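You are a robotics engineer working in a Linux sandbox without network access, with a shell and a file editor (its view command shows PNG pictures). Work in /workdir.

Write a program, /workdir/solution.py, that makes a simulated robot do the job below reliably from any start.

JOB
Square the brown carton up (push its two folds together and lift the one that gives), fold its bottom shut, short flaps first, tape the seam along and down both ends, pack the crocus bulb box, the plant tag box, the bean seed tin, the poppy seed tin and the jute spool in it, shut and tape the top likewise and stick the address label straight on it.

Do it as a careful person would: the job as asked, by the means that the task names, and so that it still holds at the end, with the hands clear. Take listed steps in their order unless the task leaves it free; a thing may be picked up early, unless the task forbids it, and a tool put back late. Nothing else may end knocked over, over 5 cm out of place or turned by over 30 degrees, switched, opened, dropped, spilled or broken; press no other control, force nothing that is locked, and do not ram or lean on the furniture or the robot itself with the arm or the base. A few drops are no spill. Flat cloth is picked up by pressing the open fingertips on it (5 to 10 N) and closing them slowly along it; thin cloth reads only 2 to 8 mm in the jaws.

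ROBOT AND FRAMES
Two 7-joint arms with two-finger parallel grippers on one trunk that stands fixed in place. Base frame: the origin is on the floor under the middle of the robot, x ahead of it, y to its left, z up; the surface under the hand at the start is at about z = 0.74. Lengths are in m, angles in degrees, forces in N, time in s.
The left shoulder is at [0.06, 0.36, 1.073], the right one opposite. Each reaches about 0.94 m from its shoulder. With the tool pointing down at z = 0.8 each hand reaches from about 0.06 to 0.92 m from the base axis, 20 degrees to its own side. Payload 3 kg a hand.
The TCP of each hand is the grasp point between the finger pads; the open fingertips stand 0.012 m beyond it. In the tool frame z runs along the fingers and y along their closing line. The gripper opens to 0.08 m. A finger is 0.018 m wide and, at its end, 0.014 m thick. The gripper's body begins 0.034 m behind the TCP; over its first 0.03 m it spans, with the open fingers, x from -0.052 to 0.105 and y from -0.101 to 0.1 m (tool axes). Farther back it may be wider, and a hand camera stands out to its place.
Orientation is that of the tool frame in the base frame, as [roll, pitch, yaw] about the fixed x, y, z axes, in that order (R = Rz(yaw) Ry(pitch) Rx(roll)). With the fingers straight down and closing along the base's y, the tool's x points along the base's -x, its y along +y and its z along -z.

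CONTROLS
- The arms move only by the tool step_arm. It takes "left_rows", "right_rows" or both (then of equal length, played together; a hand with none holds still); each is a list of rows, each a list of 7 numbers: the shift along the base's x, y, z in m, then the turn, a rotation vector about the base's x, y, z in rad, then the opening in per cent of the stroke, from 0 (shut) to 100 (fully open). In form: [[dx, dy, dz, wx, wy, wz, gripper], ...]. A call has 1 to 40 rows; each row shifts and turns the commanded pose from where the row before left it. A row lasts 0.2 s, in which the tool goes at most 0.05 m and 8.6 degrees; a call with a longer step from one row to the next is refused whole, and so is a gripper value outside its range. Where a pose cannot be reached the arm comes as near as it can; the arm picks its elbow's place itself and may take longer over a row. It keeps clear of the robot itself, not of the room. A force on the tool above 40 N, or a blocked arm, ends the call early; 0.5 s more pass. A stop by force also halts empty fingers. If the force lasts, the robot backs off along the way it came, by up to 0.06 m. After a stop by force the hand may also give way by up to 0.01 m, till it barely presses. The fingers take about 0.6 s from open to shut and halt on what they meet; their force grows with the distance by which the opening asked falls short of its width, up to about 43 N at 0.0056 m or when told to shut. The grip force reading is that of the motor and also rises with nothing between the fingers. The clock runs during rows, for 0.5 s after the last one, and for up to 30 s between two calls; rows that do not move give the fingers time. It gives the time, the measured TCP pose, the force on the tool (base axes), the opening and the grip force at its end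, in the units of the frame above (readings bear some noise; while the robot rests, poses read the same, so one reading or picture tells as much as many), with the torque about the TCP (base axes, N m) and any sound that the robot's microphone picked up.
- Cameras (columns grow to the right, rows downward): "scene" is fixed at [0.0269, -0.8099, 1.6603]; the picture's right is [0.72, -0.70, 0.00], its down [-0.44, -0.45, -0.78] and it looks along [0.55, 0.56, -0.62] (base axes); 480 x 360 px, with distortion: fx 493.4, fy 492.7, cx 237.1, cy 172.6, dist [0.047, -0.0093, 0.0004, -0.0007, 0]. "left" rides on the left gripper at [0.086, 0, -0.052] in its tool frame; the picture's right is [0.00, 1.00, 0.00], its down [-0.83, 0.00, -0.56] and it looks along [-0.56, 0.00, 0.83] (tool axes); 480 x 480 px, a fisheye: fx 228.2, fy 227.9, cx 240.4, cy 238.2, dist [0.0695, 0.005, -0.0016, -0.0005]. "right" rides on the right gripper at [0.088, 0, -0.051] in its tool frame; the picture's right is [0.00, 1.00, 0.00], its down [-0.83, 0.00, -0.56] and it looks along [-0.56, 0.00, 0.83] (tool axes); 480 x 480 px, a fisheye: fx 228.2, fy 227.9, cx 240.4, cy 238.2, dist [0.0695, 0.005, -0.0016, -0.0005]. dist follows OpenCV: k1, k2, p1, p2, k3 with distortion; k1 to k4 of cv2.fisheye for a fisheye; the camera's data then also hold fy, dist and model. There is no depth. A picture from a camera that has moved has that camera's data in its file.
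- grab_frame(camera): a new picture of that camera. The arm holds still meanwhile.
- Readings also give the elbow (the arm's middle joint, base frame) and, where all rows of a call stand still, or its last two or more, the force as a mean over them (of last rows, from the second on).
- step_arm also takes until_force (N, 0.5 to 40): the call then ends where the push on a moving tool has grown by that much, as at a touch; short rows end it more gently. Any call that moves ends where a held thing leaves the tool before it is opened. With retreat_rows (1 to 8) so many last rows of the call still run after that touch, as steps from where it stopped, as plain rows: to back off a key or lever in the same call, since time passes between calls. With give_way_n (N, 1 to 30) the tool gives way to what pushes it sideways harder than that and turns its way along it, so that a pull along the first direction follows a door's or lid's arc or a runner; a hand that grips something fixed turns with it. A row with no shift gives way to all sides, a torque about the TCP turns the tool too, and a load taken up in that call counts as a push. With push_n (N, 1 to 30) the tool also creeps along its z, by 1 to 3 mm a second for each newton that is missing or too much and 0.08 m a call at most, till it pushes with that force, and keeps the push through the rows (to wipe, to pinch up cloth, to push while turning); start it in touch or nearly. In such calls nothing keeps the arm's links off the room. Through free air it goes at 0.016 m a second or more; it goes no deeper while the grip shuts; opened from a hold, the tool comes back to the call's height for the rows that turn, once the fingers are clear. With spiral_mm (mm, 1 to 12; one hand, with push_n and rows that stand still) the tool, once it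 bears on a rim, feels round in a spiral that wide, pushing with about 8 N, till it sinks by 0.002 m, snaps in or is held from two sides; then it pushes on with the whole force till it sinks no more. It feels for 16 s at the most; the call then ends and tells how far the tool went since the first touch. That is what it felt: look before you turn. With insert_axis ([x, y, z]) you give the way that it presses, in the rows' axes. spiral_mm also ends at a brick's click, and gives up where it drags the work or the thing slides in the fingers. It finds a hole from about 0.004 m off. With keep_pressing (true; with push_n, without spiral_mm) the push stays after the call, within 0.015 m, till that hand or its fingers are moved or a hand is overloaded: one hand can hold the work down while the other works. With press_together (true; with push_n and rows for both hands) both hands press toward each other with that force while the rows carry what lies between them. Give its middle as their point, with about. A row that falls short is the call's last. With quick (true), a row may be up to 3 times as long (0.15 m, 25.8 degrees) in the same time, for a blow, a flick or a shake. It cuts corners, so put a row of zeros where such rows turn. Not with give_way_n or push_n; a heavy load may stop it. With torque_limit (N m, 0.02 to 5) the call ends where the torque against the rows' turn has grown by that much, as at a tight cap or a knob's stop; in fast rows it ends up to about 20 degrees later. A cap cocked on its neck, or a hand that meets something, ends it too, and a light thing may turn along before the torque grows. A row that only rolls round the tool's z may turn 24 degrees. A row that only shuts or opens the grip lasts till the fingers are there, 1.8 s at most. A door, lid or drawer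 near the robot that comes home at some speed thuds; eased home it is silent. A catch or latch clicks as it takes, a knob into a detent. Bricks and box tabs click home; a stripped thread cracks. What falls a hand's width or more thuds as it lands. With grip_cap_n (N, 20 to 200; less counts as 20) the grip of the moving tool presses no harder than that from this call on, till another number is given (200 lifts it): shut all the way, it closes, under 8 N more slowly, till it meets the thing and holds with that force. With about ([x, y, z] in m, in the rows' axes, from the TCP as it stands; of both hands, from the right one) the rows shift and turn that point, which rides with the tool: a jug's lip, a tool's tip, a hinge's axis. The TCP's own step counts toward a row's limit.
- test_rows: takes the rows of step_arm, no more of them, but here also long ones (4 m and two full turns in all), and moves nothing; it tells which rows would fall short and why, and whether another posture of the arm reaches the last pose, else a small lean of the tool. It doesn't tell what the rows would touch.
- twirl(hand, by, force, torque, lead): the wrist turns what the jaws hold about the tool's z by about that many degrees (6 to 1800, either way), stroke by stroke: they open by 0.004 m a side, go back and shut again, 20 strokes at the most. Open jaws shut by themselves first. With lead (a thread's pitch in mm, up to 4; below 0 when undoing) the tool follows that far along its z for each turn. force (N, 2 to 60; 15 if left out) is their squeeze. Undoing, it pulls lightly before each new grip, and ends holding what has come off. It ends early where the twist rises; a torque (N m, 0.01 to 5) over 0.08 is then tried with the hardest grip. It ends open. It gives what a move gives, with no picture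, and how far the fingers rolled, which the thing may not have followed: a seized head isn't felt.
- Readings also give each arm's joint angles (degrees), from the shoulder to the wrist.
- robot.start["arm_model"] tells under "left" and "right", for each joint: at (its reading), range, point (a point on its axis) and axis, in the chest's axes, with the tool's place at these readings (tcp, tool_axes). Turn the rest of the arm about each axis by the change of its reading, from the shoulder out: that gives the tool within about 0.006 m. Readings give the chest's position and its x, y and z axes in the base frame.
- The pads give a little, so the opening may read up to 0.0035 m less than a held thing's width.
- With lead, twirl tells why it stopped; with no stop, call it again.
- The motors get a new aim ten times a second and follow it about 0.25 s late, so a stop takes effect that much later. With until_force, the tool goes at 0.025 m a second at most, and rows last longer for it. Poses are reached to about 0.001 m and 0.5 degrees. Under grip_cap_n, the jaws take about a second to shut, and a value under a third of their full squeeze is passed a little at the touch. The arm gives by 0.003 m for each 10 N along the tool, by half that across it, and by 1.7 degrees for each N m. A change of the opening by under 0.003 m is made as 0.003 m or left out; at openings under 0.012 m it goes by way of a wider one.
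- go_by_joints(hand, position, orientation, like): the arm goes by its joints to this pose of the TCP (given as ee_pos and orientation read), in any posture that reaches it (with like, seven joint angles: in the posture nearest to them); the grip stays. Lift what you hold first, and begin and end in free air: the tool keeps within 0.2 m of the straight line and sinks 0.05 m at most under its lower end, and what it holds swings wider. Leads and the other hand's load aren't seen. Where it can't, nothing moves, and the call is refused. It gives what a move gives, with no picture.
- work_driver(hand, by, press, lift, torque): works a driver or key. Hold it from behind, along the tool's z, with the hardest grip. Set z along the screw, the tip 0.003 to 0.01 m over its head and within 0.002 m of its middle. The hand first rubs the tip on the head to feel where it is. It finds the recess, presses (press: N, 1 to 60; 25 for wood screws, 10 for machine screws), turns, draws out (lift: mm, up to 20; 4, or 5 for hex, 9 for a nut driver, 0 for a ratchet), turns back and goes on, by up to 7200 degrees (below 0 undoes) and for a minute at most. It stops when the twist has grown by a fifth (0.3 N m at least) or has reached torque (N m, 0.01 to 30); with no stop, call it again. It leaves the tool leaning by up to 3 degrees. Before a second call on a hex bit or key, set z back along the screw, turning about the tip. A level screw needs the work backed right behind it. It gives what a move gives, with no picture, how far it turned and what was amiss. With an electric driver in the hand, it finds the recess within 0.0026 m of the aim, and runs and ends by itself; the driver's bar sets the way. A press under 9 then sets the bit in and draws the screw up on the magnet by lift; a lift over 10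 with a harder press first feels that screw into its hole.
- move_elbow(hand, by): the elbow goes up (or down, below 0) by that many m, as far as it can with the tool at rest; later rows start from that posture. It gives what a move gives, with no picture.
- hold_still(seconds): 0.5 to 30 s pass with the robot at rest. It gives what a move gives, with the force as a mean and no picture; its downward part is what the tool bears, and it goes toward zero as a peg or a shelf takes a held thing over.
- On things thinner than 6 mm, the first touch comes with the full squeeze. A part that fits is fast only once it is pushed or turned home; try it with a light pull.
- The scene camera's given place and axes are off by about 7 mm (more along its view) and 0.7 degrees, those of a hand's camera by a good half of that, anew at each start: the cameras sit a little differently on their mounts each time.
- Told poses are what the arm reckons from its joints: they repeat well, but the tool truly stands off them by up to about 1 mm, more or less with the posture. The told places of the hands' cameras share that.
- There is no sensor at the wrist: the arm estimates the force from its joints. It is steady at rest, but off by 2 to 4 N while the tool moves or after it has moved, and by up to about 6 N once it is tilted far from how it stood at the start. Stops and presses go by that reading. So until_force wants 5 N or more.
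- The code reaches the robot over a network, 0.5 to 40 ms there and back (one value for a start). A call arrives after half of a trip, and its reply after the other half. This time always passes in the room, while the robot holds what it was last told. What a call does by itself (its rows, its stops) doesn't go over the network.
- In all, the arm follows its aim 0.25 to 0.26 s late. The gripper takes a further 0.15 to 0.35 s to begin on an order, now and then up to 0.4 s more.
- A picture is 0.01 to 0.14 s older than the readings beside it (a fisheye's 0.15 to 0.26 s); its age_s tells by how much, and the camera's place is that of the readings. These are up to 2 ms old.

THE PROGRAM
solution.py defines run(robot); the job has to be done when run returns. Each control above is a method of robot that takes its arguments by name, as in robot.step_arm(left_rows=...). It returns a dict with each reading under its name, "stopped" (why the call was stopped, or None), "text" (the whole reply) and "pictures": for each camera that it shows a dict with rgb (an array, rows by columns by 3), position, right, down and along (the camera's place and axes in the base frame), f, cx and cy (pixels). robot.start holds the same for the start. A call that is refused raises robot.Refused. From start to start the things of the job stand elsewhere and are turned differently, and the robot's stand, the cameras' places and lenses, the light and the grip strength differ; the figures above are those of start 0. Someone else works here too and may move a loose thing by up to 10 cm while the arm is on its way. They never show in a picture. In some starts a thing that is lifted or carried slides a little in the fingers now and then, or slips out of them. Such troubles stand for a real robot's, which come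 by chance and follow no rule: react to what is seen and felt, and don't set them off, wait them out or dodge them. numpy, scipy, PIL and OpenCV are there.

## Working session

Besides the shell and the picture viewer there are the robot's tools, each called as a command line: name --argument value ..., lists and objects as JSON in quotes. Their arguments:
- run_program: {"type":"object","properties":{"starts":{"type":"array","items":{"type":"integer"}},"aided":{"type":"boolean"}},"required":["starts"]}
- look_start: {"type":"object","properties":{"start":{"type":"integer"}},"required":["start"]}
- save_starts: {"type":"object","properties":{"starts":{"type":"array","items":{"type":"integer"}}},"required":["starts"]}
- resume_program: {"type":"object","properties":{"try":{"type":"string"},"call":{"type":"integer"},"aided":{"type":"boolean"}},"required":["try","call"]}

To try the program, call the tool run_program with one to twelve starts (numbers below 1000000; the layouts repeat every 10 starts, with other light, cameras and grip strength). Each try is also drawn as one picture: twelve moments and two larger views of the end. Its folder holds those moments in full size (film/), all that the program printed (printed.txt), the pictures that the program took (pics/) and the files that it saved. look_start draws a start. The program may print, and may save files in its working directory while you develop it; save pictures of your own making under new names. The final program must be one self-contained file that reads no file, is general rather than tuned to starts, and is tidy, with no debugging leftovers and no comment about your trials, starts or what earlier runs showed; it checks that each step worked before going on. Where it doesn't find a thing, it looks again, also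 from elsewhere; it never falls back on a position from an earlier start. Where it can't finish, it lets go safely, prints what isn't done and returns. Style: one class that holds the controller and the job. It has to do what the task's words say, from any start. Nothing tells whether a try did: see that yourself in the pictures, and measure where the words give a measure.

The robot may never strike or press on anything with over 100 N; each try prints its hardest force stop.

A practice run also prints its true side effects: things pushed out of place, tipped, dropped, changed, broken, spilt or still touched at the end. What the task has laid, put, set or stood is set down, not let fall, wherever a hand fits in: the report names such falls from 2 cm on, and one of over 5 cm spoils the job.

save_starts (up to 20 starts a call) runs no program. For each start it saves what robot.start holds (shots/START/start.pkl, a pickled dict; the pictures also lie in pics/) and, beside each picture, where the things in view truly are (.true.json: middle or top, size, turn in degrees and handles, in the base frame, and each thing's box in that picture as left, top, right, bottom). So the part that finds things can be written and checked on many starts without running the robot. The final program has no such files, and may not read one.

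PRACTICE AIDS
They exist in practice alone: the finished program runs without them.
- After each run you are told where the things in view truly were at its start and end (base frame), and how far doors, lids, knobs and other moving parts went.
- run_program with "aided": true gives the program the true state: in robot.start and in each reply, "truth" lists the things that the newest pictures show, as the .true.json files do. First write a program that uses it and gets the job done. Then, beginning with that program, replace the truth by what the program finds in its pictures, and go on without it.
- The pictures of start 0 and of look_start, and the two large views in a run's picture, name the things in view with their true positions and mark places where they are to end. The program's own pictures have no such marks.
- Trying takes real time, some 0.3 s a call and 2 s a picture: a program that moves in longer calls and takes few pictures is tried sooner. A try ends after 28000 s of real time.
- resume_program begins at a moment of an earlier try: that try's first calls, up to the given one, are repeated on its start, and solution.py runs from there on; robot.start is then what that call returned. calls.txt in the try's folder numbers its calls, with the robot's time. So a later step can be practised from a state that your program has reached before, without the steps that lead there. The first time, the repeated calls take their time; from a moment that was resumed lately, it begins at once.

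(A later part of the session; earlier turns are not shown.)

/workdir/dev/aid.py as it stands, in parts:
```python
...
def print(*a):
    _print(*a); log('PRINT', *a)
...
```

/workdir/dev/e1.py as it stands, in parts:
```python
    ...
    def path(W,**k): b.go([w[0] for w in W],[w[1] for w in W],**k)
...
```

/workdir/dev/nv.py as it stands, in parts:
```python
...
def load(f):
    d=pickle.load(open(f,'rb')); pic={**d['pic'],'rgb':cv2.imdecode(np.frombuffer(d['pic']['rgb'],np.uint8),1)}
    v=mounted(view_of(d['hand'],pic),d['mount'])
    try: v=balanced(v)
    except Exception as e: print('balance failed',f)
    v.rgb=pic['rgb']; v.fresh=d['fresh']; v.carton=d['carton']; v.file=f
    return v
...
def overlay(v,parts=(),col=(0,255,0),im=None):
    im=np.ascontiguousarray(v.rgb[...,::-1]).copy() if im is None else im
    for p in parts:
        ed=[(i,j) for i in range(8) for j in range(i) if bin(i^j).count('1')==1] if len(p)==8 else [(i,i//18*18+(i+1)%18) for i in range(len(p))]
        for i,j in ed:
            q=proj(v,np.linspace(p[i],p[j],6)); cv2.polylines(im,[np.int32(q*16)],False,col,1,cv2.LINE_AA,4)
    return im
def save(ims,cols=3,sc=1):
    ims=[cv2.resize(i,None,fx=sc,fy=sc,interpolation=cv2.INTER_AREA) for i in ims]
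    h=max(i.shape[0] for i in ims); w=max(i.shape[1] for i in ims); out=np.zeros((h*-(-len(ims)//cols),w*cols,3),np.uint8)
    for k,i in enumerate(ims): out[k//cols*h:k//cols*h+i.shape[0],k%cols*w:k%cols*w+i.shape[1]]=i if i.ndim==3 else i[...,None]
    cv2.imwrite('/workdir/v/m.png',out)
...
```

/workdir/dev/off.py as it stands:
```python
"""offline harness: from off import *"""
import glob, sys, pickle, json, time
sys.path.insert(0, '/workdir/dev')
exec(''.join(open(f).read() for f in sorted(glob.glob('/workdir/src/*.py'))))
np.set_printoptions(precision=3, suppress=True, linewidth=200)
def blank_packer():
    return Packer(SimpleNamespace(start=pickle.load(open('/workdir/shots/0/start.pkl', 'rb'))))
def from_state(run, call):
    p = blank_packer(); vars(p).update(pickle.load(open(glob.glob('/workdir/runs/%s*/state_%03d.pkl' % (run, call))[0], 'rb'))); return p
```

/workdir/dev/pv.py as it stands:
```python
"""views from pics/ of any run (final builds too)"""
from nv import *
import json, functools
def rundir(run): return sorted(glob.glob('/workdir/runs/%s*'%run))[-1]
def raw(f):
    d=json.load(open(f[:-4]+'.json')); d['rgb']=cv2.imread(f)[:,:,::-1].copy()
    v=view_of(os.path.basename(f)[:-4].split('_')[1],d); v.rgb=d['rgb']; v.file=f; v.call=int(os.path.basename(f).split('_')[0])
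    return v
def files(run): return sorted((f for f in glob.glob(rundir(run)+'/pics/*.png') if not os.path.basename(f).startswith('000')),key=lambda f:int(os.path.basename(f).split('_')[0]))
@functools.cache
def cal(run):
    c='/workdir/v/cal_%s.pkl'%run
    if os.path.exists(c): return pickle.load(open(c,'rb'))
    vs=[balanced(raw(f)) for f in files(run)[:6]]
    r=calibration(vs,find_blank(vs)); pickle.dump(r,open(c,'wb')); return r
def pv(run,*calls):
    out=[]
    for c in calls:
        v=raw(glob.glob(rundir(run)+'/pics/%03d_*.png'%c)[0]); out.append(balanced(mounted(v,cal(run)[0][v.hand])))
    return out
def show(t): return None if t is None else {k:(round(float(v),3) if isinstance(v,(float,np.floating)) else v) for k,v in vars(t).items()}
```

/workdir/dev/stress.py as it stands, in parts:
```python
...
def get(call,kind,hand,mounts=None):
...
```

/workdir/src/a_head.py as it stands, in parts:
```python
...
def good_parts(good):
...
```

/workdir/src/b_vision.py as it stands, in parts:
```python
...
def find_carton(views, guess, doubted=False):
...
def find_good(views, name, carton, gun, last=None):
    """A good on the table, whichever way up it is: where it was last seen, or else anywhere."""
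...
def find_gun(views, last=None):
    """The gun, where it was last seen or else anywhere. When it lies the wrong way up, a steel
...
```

```bash
cd /workdir; python3 - <<'E'
import pickle
st=pickle.load(open('shots/0/start.pkl','rb'))
for h in ('left','right'):
    m=st['arm_model'][h]; print(h,[j['range'] for j in (m['joints'] if 'joints' in m else m)])
E
cat dev/kin.py | head -40; cat dev/plan3.py; cat > /tmp/a.py <<'E'
import sys; sys.argv=['','090_start43']; sys.path.insert(0,'/workdir/dev')
from stress import *
import stress
print([' '.join(l) for l in log if l[1]=='230'])
gun=find_gun([v for c in sorted(groups)[:2] for v in get(c,'none',None)])
for k in range(14):
    vs=get(230,'mild','right'); c=find_carton(vs,vs[0].carton); g=find_good(vs,'plant tag box',c,gun)
    if g: print(k,show(g)); save([overlay(v,good_parts(g)) for v in vs],2,1); break
E
python3 /tmp/a.py
```

```text
import numpy as np, pickle
from scipy.spatial.transform import Rotation as Rot
S=pickle.load(open('/workdir/shots/0/start.pkl','rb'))
def rod(a,t):
    K=np.array([[0,-a[2],a[1]],[a[2],0,-a[0]],[-a[1],a[0],0]]); return np.eye(3)+np.sin(t)*K+(1-np.cos(t))*K@K
class Arm:
    def __init__(s,h,S=S):
        m=S['arm_model'][h]; c=np.array(S['chest position'])
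        s.at=np.radians(m['at']); s.rng=np.radians(m['range']); s.pt=np.array(m['point'])+c
        s.ax=np.array(m['axis']); s.ax/=np.linalg.norm(s.ax,axis=1)[:,None]
        s.tcp=np.array(m['tcp'])+c; s.R=Rot.from_matrix(np.array(m['tool_axes']).T).as_matrix()
    def fk(s,q):
        R=np.eye(3); t=np.zeros(3); P=[];Ax=[]
        for i in range(7):
            P.append(R@s.pt[i]+t); Ax.append(R@s.ax[i])
            Q=rod(s.ax[i],q[i]-s.at[i]); t=t+R@(s.pt[i]-Q@s.pt[i]); R=R@Q
        return R@s.tcp+t,R@s.R,np.array(P),np.array(Ax)
    def ik(s,p,R,q,pull=0.05,it=60,pref=None):
        q=np.array(q,float); mid=s.rng.mean(1) if pref is None else pref; half=(s.rng[:,1]-s.rng[:,0])/2
        for k in range(it):
            t,Q,P,Ax=s.fk(q); e=np.r_[p-t,0.3*Rot.from_matrix(R@Q.T).as_rotvec()]
            J=np.vstack([np.cross(Ax,t-P).T,0.3*Ax.T])
            Ji=J.T@np.linalg.inv(J@J.T+1e-4*np.eye(6))
            g=-((q-s.rng.mean(1))/half)**5/half
            dq=Ji@e+(pull if k<it*0.7 else 0)*(np.eye(7)-np.linalg.pinv(J)@J)@g
            dq*=min(1,0.2/(np.abs(dq).max()+1e-12)); q=np.clip(q+dq,s.rng[:,0],s.rng[:,1])
            if pull==0 and np.linalg.norm(e)<1e-5: break
        return q,np.linalg.norm(e)
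    def sols(s,p,R,n=30,seed=0):
        rg=np.random.default_rng(seed); out=[]
        for _ in range(n):
            q,e=s.ik(p,R,s.at+rg.normal(size=7)*[.5,.3,.5,.3,1.5,.7,1.5],pull=1.0,it=100)
            if e<1e-3:
                m=np.degrees(np.minimum(q-s.rng[:,0],s.rng[:,1]-q).min())
                if not any(np.abs(np.degrees(q)-o[1]).max()<35 for o in out): out.append((round(m),np.round(np.degrees(q)).astype(int),np.round(s.fk(q)[2][3],2)))
        return sorted(out,key=lambda x:-x[0])
if __name__=='__main__':
    a=Arm('right')
    print(a.fk(np.radians([21, 7, -2, 123, 72, 56, -119]))[:2])
    print(a.fk(np.radians([-6, 40, -2, 113, 2, 27, -105]))[:2])
"""plan3.py FIRST LAST: planners on made-up layouts"""
from off import *
def layout(seed):
    r=np.random.default_rng(seed); U=r.uniform; p=blank_packer(); p.table_edge=0.56 if r.random()<0.15 else U(0.505,0.525)
    while True:
        c=SimpleNamespace(x=U(p.table_edge+0.12,0.76),y=U(-0.26,0.0),yaw=U(-116,-64),shear=2.0,stance=LYING,taped=False,**dict.fromkeys(FLAPS,0.0))
        g=SimpleNamespace(x=U(0.69,0.82),y=U(-0.64,-0.42),yaw=U(-20,25),flipped=False)
        l=SimpleNamespace(x=U(0.88,0.96),y=U(-0.41,-0.22),yaw=U(-28,20))
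        if np.hypot(g.x,g.y)>0.96: continue
        cp=np.vstack(carton_parts(c)); low=lambda parts:np.vstack([np.linspace(q[i],q[j],8) for q in parts for i in range(len(q)) for j in range(i)])*(1,1,0)+UP*(TABLE+0.001)
        if relief(gun_parts(g),0.03)(low(carton_parts(c)+feeder_parts(l))) or relief(feeder_parts(l),0.02)(low(carton_parts(c))): continue
        break
    hits=relief(carton_parts(c)+gun_parts(g)+feeder_parts(l),0.035); p.goods={}
    for n in GOODS:
        while True:
            o=SimpleNamespace(name=n,x=U(p.table_edge+0.04,0.935),y=U(-0.3,0.39),yaw=U(0,180),size=GOODS[n],axis=None if n.endswith('box') else 2)
            if np.hypot(o.x-0.06,abs(o.y)-0.36)<0.892 and not hits(good_parts(o)[0]*(1,1,0)+UP*(TABLE+0.001)) and all(apart(o,q)>0.09 for q in p.goods.values()): break
        p.goods[n]=o
    p.carton,p.gun,p.label=c,g,l; p.choose_place(); return p
def sim(p):
    out=[]; bad=False
    for i in range(7):
        plan=p.plan_clearing()
        if not plan: break
        n=plan.good.name; p.goods[n]=plan.rest; out.append('%s:%s%.0f~'%(n[:3],plan.hand[0],getattr(plan,'cost',99)))
    left=['%s(%.2f,%.2f)'%(n[:3],g.x,g.y) for n,g in p.goods.items() if abs(g.y-p.place.y)<LANE]
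    if left: out.append('LANE %s'%left); bad=True
    out.append('|')
    p.carton=altered(p.open_carton(),left=50.,right=50.,near=90.,far=90.)
    if p.gun_hemmed_in(): out.append('GUN(%.2f,%.2f)'%(p.gun.x,p.gun.y)); bad=True
    p.carton=p.open_carton()
    for i in range(20):
        if not p.goods: break
        try: stand,plan=p.plan_packing()
        except RuntimeError as e: out.append('FAIL '+' '.join('%s(%.2f,%.2f,%.0f)'%(n[:3],g.x,g.y,g.yaw) for n,g in p.goods.items())); bad=True; break
        if stand is not p.carton: p.carton=stand; out.append('[y%.2f]'%stand.y); continue
        n=plan.good.name
        if plan.spot: p.spots[plan.spot].append(p.goods.pop(n)); out.append('%s:%s%.0f'%(n[:3],plan.hand[0],plan.cost))
        else: p.goods[n]=plan.rest; out.append('%s:%s%.0f~'%(n[:3],plan.hand[0],getattr(plan,'cost',99)))
    else: out.append('LOOP'); bad=True
    p.carton=altered(p.open_carton(),**dict.fromkeys(FLAPS,90.0)); a=p.room_for_label()
    if a>0.17: out.append('push %.2f'%a); bad=True
    if not all(in_reach(RIGHT,*p.on_label(*q,32)[RIGHT][:2]) for q in ((0,0,36),(0.07,0.15,60),(-0.01,0.14,40))): out.append('LABEL'); bad=True
    return bad,' '.join(out)
if __name__=='__main__':
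    for k in range(int(sys.argv[1]),int(sys.argv[2])):
        p=layout(k); t=time.time(); bad,r=sim(p)
        if bad or time.time()-t>25: print(k,'pl(%.2f,%.2f)'%(p.place.x,p.place.y),r,'%.0fs'%(time.time()-t),flush=True)
['SEE 230 carton (0.639,-0.141,-17) upT sh90 f[-62, 1, -63, 1] m0.81 err -1,-1,-0,-0,4,1,3,0 0s', 'SEE 230 good plant tag box NONE truth [ 0.649 -0.11 0.796] tilt 0 0s', 'SEE 230 packed left 0s']Traceback (most recent call last):
  File "<stdin>", line 4, in <module>
TypeError: string indices must be integers, not 'str'
```

```bash
cd /workdir; ls; wc -l src/*.py
```

```text
dev
keep
pics
runs
shots
solution.py
src
start0
v
  296 src/a_head.py
  481 src/b_vision.py
  162 src/c_motion.py
   85 src/d_see.py
  892 src/e_job.py
 1916 total
```

```bash
cd /workdir; cat src/a_head.py; diff -r keep/src_093 src | head -150
```

```text
"""Square up, tape, pack and label a carton with two arms.

Lengths are in metres and angles in degrees. A pose is (position, rotation, opening in per cent);
a stop is a dict from hand to pose. The carton's seam points away from the robot while it is
worked on, so its short flaps are called near and far, and its long flaps left and right.
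"""
import contextlib
import itertools
import re
from collections import Counter
from types import SimpleNamespace

import cv2
import numpy as np
from scipy.ndimage import binary_erosion, binary_fill_holes
from scipy.optimize import least_squares
from scipy.spatial.transform import Rotation
from scipy.stats import siegelslopes

LEFT, RIGHT = "left", "right"
SIDE = {LEFT: 1, RIGHT: -1}
AHEAD, ACROSS, UP = np.eye(3)
DOWN = np.diag([-1.0, 1.0, -1.0])
CUBE = np.array(list(itertools.product((-0.5, 0.5), repeat=3)))

# The robot.
SHOULDER = {LEFT: np.array([0.06, 0.36, 1.073]), RIGHT: np.array([0.06, -0.36, 1.073])}
WRIST_BACK, WRIST_ASIDE, ARM_REACH = 0.207, 0.088, 0.715
LOOKOUTS = [((0.62, 0.06), (0.62, -0.34)), ((0.76, 0.2), (0.76, -0.25)),
            ((0.6, -0.12), (0.72, -0.55)), ((0.7, 0.38), (0.66, 0.0))]       # for left and right hand
PLAIN_POSTURE = {LEFT: [10, 10, 4, 105, 0, 70, 14], RIGHT: [-12, 10, 2, 105, 0, 70, -10]}
TIP, HALF_FINGER, STROKE = 0.012, 0.009, 0.08
BODY = 0.034                                    # from the grasp point back to the gripper's body
HAND_BOXES = [((-0.021, -0.1, -0.05), (0.021, 0.1, -BODY)),
              ((-0.03, -0.102, -0.10), (0.03, 0.102, -0.055)),
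              ((-0.052, -0.018, -0.085), (-0.03, 0.018, -0.045)),
              ((0.074, -0.016, -0.07), (0.106, 0.016, -0.038)),
              ((-0.055, -0.055, -0.26), (0.055, 0.055, -0.11))]

# The things.
TABLE = 0.74
LONG, WIDE, WALL, FLAP, CARD = 0.22, 0.15, 0.101, 0.075, 0.0035
HALF_TUBE, END = WALL / 2 + FLAP, LONG / 2 + CARD
FLAPS = ("right", "far", "left", "near")
UNFOLDED, SHUT = dict.fromkeys(FLAPS, 0.0), dict.fromkeys(FLAPS, 90.0)
FOLDING_YAW, TAPING_YAW = -39.0, -16.0          # headings at which the arms keep clear of each other
LANE = 0.2                                      # kept free of goods to either side of the carton
LYING, UPRIGHT, ON_END = "lying", "upright", "on end"
GOODS = {"crocus bulb box": (0.070, 0.050, 0.040), "plant tag box": (0.085, 0.036, 0.024),
         "bean seed tin": (0.048, 0.048, 0.031), "poppy seed tin": (0.043, 0.043, 0.028),
         "jute spool": (0.044, 0.044, 0.040)}
LABEL_LONG, LABEL_WIDE, LABEL_HEIGHT = 0.114, 0.076, 0.075
GUN_GRIP_HEIGHT, HANDLE_WIDE = 0.031, 0.022
GUN_BUTT, GUN_SEAT, GUN_NOSE = -0.093, 0.004, 0.187     # along the gun, from its handle's front end
ROLLER = np.array([-0.171, -0.0325, 0.002])     # the gun's roller, in the frame of the hand on it


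def sind(angle):
    return np.sin(np.radians(angle))


def cosd(angle):
    return np.cos(np.radians(angle))


def unit(vector):
    return np.asarray(vector, float) / np.linalg.norm(vector)


def wrap(angle, period=360):
    return (angle + period / 2) % period - period / 2


def steps(first, last, size):
    """Even steps of at most that size from first (left out) to last."""
    return np.linspace(first, last, int(np.ceil(abs(last - first) / size + 1e-9)) + 1)[1:]


def about(axis, angle):
    return Rotation.from_rotvec(np.asarray(axis) * np.radians(angle)).as_matrix()


def altered(thing, **changes):
    return SimpleNamespace(**{**vars(thing), **changes})


def axes(thing):
    """The thing's place on the table, its heading, and the direction to the left of that."""
    along = np.array([cosd(thing.yaw), sind(thing.yaw), 0.0])
    return np.array([thing.x, thing.y, TABLE]), along, np.cross(UP, along)


def moved(thing, ahead, aside=0.0):
    foot, along, left = axes(thing)
    x, y, _ = foot + along * ahead + left * aside
    return altered(thing, x=x, y=y)


def apart(first, second):
    return np.hypot(first.x - second.x, first.y - second.y)


def blend(first, last, share):
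    """The first thing, moved and bent that share of the way to the last."""
    keys = [key for key in ("x", "y", "yaw", "shear", *FLAPS) if key in vars(first)]
    return altered(first, **{key: (1 - share) * getattr(first, key) + share * getattr(last, key)
                             for key in keys})


def pointing(fingers, camera):
    """The rotation of a hand whose fingers point one way and whose camera stands out another."""
    z = unit(fingers)
    x = unit(camera - z * (camera @ z))
    return np.column_stack([x, np.cross(z, x), z])


def leaning(toward, lean, camera):
    """The rotation of a hand that points down and leans toward a level direction."""
    return pointing(-UP * cosd(lean) - toward * sind(lean), camera)


def tips_at(point, turn, opening):
    return point - TIP * turn[:, 2], turn, opening


def tips_on(point, normal, turn, opening):
    """The pose in which an edge of the fingertips touches a face at that point."""
    return tips_at(point + normal * HALF_FINGER * abs(turn[:, 0] @ normal), turn, opening)


def shifted(stop, by=0.0, opening=None):
    return {hand: (place + by, turn, jaw if opening is None else opening)
            for hand, (place, turn, jaw) in stop.items()}


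def drawn_back(stop, by):
    return {hand: (place - turn[:, 2] * by, turn, jaw) for hand, (place, turn, jaw) in stop.items()}


def lean_and_spin(hand, turn):
    """Splits a rotation into a lean from the vertical and a spin within the wrist's range."""
    axis = np.cross(-UP, turn[:, 2])
    lean = axis / max(np.linalg.norm(axis), 1e-9) * np.arccos(np.clip(-turn[2, 2], -1, 1))
    rest = Rotation.from_rotvec(-lean).as_matrix() @ turn @ DOWN
    middle = -50 * SIDE[hand]
    return lean, middle + wrap(np.degrees(np.arctan2(rest[1, 0], rest[0, 0])) - middle)


def wrist(hand, place, turn):
    back = place - WRIST_BACK * turn[:, 2]
    inward = SHOULDER[hand] - back
    return back + WRIST_ASIDE * unit(inward - turn[:, 2] * (inward @ turn[:, 2]))


def in_reach(hand, place, turn):
    return (np.linalg.norm(wrist(hand, place, turn) - SHOULDER[hand]) < ARM_REACH
            and -60 <= lean_and_spin(hand, turn)[1] * -SIDE[hand] <= 220)


def block(middle, *edges):
    """The corners of a block with these three edges."""
    return middle + CUBE @ np.array(edges)


def drum(middle, axis, radius):
    """Points on the rims of a cylinder; the axis is as long as the cylinder."""
    first = unit(np.cross(axis, axis[[1, 2, 0]] * (1, 2, 3) + 1e-3))
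    angles = np.arange(0, 360, 20)[:, None]
    rim = radius * (first * cosd(angles) + np.cross(unit(axis), first) * sind(angles))
    return middle + np.vstack([rim + axis / 2, rim - axis / 2])


def filled(low, high, spacing=0.012):
    """A grid of points that fills a box."""
    lines = [np.linspace(a, b, int((b - a) / spacing) + 2) for a, b in zip(low, high)]
    return np.stack(np.meshgrid(*lines), -1).reshape(-1, 3)


def hinges(carton):
    """For each flap, in the tube's own frame: the middle of its wall, its outward normal, and
    the way along the wall."""
    slant = np.array([cosd(carton.shear), sind(carton.shear), 0.0])
    walls = {"left": (slant * WIDE / 2, ACROSS, AHEAD * LONG),
             "far": (AHEAD * LONG / 2, np.cross(slant, UP), slant * WIDE)}
    walls["right"], walls["near"] = ((-middle, -out, way) for middle, out, way in walls.values())
    return {name: (middle + out * CARD / 2, out, way) for name, (middle, out, way) in walls.items()}


def hinge_height(name):
    return WALL / 2 - (CARD if name in ("near", "far") else 0.0)


def flap_axes(out, angle, up=UP):
    """The way along a flap from its hinge, and its outer normal; 0 is upright and 90 is shut."""
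    return up * cosd(angle) - out * sind(angle), out * cosd(angle) + up * sind(angle)


def carton_middle(carton):
    """The middle of the walls of an upright carton."""
    return axes(carton)[0] + UP * ((WALL + CARD) / 2 if carton.taped else HALF_TUBE)


def carton_top(carton):
    return carton_middle(carton) + UP * (WALL + CARD) / 2


def flap_hinge(carton, name):
    """The middle of an upper flap's hinge on an upright carton, and its wall's outward normal."""
    middle, out, _ = hinges(carton)[name]
    turn = about(UP, carton.yaw)
    return carton_middle(carton) + turn @ middle + UP * hinge_height(name), turn @ out


def carton_parts(carton):
    """The corners of the twelve panels."""
    panels = []
    for name, (middle, out, way) in hinges(carton).items():
        panels.append(block(middle, way, UP * WALL, out * CARD))
        for up, angle in ((UP, getattr(carton, name)), (-UP, 90 * carton.taped)):
            along, normal = flap_axes(out, angle, up)
            panels.append(block(middle + up * hinge_height(name) + along * (FLAP + 0.001) / 2,
                                way - unit(way) * 2 * CARD, along * (FLAP + 0.001), normal * CARD))
    tipped = {UPRIGHT: np.eye(3), LYING: about(AHEAD, 90), ON_END: about(ACROSS, -90)}
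    panels = np.array(panels) @ (about(UP, carton.yaw) @ tipped[carton.stance]).T
    bearing = panels if carton.stance == UPRIGHT else panels[::3]
    return list(panels + axes(carton)[0] - UP * bearing[..., 2].min())


def good_parts(good):
    foot, along, left = axes(good)
    edges = np.array([along, left, UP]) * np.array(good.size)[:, None]
    middle = foot + edges[2] / 2
    if good.axis is None:
        return [block(middle, *edges)]
    return [drum(middle, edges[good.axis], good.size[1] / 2)]


def gun_parts(gun):
    """Handle, tape roll and roller arm of the tape gun, whose place is that of the grip on it."""
    foot, along, left = axes(gun)
    middle, left = foot + UP * (GUN_GRIP_HEIGHT - 0.002), -left if gun.flipped else left
    return [block(middle - along * 0.056, along * 0.13, left * HANDLE_WIDE, UP * 0.024),
            drum(middle + along * 0.068 + left * 0.027, UP * 0.051, 0.053),
            block(middle + along * 0.155 - left * 0.015, along * 0.07, left * 0.06, UP * 0.056)]


def grown(parts):
    """The parts, each a centimetre larger all round."""
    return [part + 0.014 * np.array([unit(corner - part.mean(0)) for corner in part]) for part in parts]


def feeder_parts(label):
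    foot, along, left = axes(label)
    return [block(foot + along * 0.03 + UP * 0.037, along * 0.108, left * 0.12, UP * 0.074),
            block(foot + UP * LABEL_HEIGHT, along * LABEL_LONG, left * LABEL_WIDE, UP * 0.001)]


def relief(parts, margin):
    """A function that counts the points lying under the top of a part or within a margin of it."""
    cell, corner = 0.004, np.array([0.2, -1.0])
    heights = np.full((300, 450), TABLE - 0.0001, np.float32)
    for part in sorted(parts, key=lambda part: part[:, 2].max()):
        outline = np.round((part[:, 1::-1] - corner[::-1]) / cell).astype(np.int32)
        cv2.fillConvexPoly(heights, cv2.convexHull(outline), float(part[:, 2].max() + 0.004))
    size = 2 * round(margin / cell) + 1
    heights = cv2.dilate(heights, cv2.getStructuringElement(cv2.MORPH_ELLIPSE, (size, size)))

    def hits(points):
        index = np.round((points[:, :2] - corner) / cell).astype(int)
        index = np.clip(index, 0, np.array(heights.shape) - 1)
        return int(np.sum(points[:, 2] < heights[index[:, 0], index[:, 1]]))
    return hits


HAND_POINTS = np.vstack([filled(*box) for box in HAND_BOXES])
BOWL = np.vstack([drum(-UP * 0.058 * cosd(angle), UP * 1e-4, 0.058 * sind(angle))[:18:2]
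                  for angle in (10, 35, 60, 90)])


def hand_points(pose):
    place, turn, opening = pose
    gap = opening / 200 * STROKE
    finger = np.vstack([filled((-HALF_FINGER, gap, -0.012), (HALF_FINGER, gap + 0.014, TIP), 0.008),
                        filled((-HALF_FINGER, gap, -BODY), (HALF_FINGER, gap + 0.034, -0.016))])
    return place + np.vstack([HAND_POINTS, finger, finger * (1, -1, 1)]) @ turn.T


def forearm_points(hand, pose):
    """Points under the wrist and the forearm, which bulges to one side."""
    end = wrist(hand, *pose[:2])
    back = unit(SHOULDER[hand] + UP * 0.1 - end)
    aside = unit(np.cross(pose[1][:, 2], back))
    return np.vstack([end + back * far + aside * wide + BOWL
                      for far in (0, 0.05, 0.1, 0.15, 0.2) for wide in (0, 0.035, 0.07)])


diff -r keep/src_093/a_head.py src/a_head.py
44a45
> UNFOLDED, SHUT = dict.fromkeys(FLAPS, 0.0), dict.fromkeys(FLAPS, 90.0)
diff -r keep/src_093/b_vision.py src/b_vision.py
266,269c266,271
<     shape = dict(shear=2.0, stance=LYING, taped=False, **dict.fromkeys(FLAPS, 0.0))
<     return best_of((fitted(views, "card", carton_parts,
<                            [altered(spot, yaw=yaw, **shape) for yaw in (-90.0, -120.0, -60.0)], 0.06)
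<                     for spot in blobs(views, "card", 0.005, 0.22)), 0.3)
---
>     """The flat carton, which is by far the largest patch of its colour."""
>     shape = dict(shear=2.0, stance=LYING, taped=False, **UNFOLDED)
>     fits = [fitted(views, "card", carton_parts, [altered(spot, yaw=yaw, **shape)], 0.06)
>             for spot in itertools.islice(blobs(views, "card", 0.005, 0.22), 1)
>             for yaw in (-90.0, -120.0, -60.0)]
>     return max((fit for fit in fits if fit.match > 0.2), key=lambda fit: fit.cover, default=None)
274d275
<     unfolded = dict.fromkeys(FLAPS, 0.0)
282c283
<         changes.append(dict.fromkeys(FLAPS, 90.0))
---
>         changes.append(SHUT)
284c285
<             changes.append(dict(unfolded, stance=ON_END, taped=True))
---
>             changes.append(dict(UNFOLDED, stance=ON_END, taped=True))
311c312,316
<     def fits(spot):
---
>     def unblocked(spot):
>         hits, top = relief(carton_parts(carton) + gun_parts(gun), 0.004), axes(spot)[0] + UP * high
>         return [view for view in views if not hits(np.linspace(view.place, top, 120))]
> 
>     def fits(spot, views):
320,321c325,327
<     anywhere = (good for spot in blobs(views, name, 0.7 * high, 0.025, hidden) for good in fits(spot))
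<     return last and best_of(fits(last), 0.55) or best_of(anywhere, 0.55)
---
>     anywhere = (good for spot in blobs(views, name, 0.7 * high, 0.025, hidden)
>                 for good in fits(spot, unblocked(spot)))
>     return last and best_of(fits(last, views), 0.55) or best_of(anywhere, 0.55)
409c415
<     """The label's angle to the seam, or None unless all of it lies on the carton's top."""
---
>     """The label's angle to the seam, or None unless all of it shows on the carton's top."""
412,418c418,425
<     white = np.uint8(share_at(views, top, "white") > 0.5)
<     white = cv2.morphologyEx(white, cv2.MORPH_OPEN, np.ones((3, 3)))
<     if white.sum() < 2000:
<         return None
<     _, sides, angle = cv2.minAreaRect(cv2.findNonZero(white))
<     whole = np.allclose(sorted(sides), (LABEL_WIDE * 1000, LABEL_LONG * 1000), atol=10)
<     return wrap(angle + 90 * (sides[0] < sides[1]), 180) if whole else None
---
>     for some in [views] + [[view] for view in views]:
>         white = np.uint8(share_at(some, top, "white") > 0.5)
>         white = cv2.morphologyEx(white, cv2.MORPH_OPEN, np.ones((3, 3)))
>         if white.sum() > 2000:
>             _, sides, angle = cv2.minAreaRect(cv2.findNonZero(white))
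>             if np.allclose(sorted(sides), (LABEL_WIDE * 1000, LABEL_LONG * 1000), atol=10):
>                 return wrap(angle + 90 * (sides[0] < sides[1]), 180)
>     return None
diff -r keep/src_093/e_job.py src/e_job.py
433c433
<         self.carton = altered(carton, **dict.fromkeys(FLAPS, 90.0))
---
>         self.carton = altered(carton, **SHUT)
438c438
<         self.see_carton(self.carton, doubted=True)
---
>         self.see_carton(self.carton)
442a443
>             self.carton = altered(self.carton, **SHUT)
444,445c445,447
<             self.see_carton(self.carton)
<             self.tape_seam()
---
>             self.see_carton(self.carton, doubted=True)
>             if min(self.carton.left, self.carton.right) > 28:
>                 self.tape_seam()
475,476c477
<         open_top = dict.fromkeys(FLAPS, 0.0)
<         self.see_carton(altered(goal, stance=ON_END, taped=True, shear=90.0, **open_top))
---
>         self.see_carton(altered(goal, stance=ON_END, taped=True, shear=90.0, **UNFOLDED))
847c848
<         return self.tape_seam if least < 80 else self.check_seam
---
>         return self.tape_seam if least < 65 else self.check_seam
```

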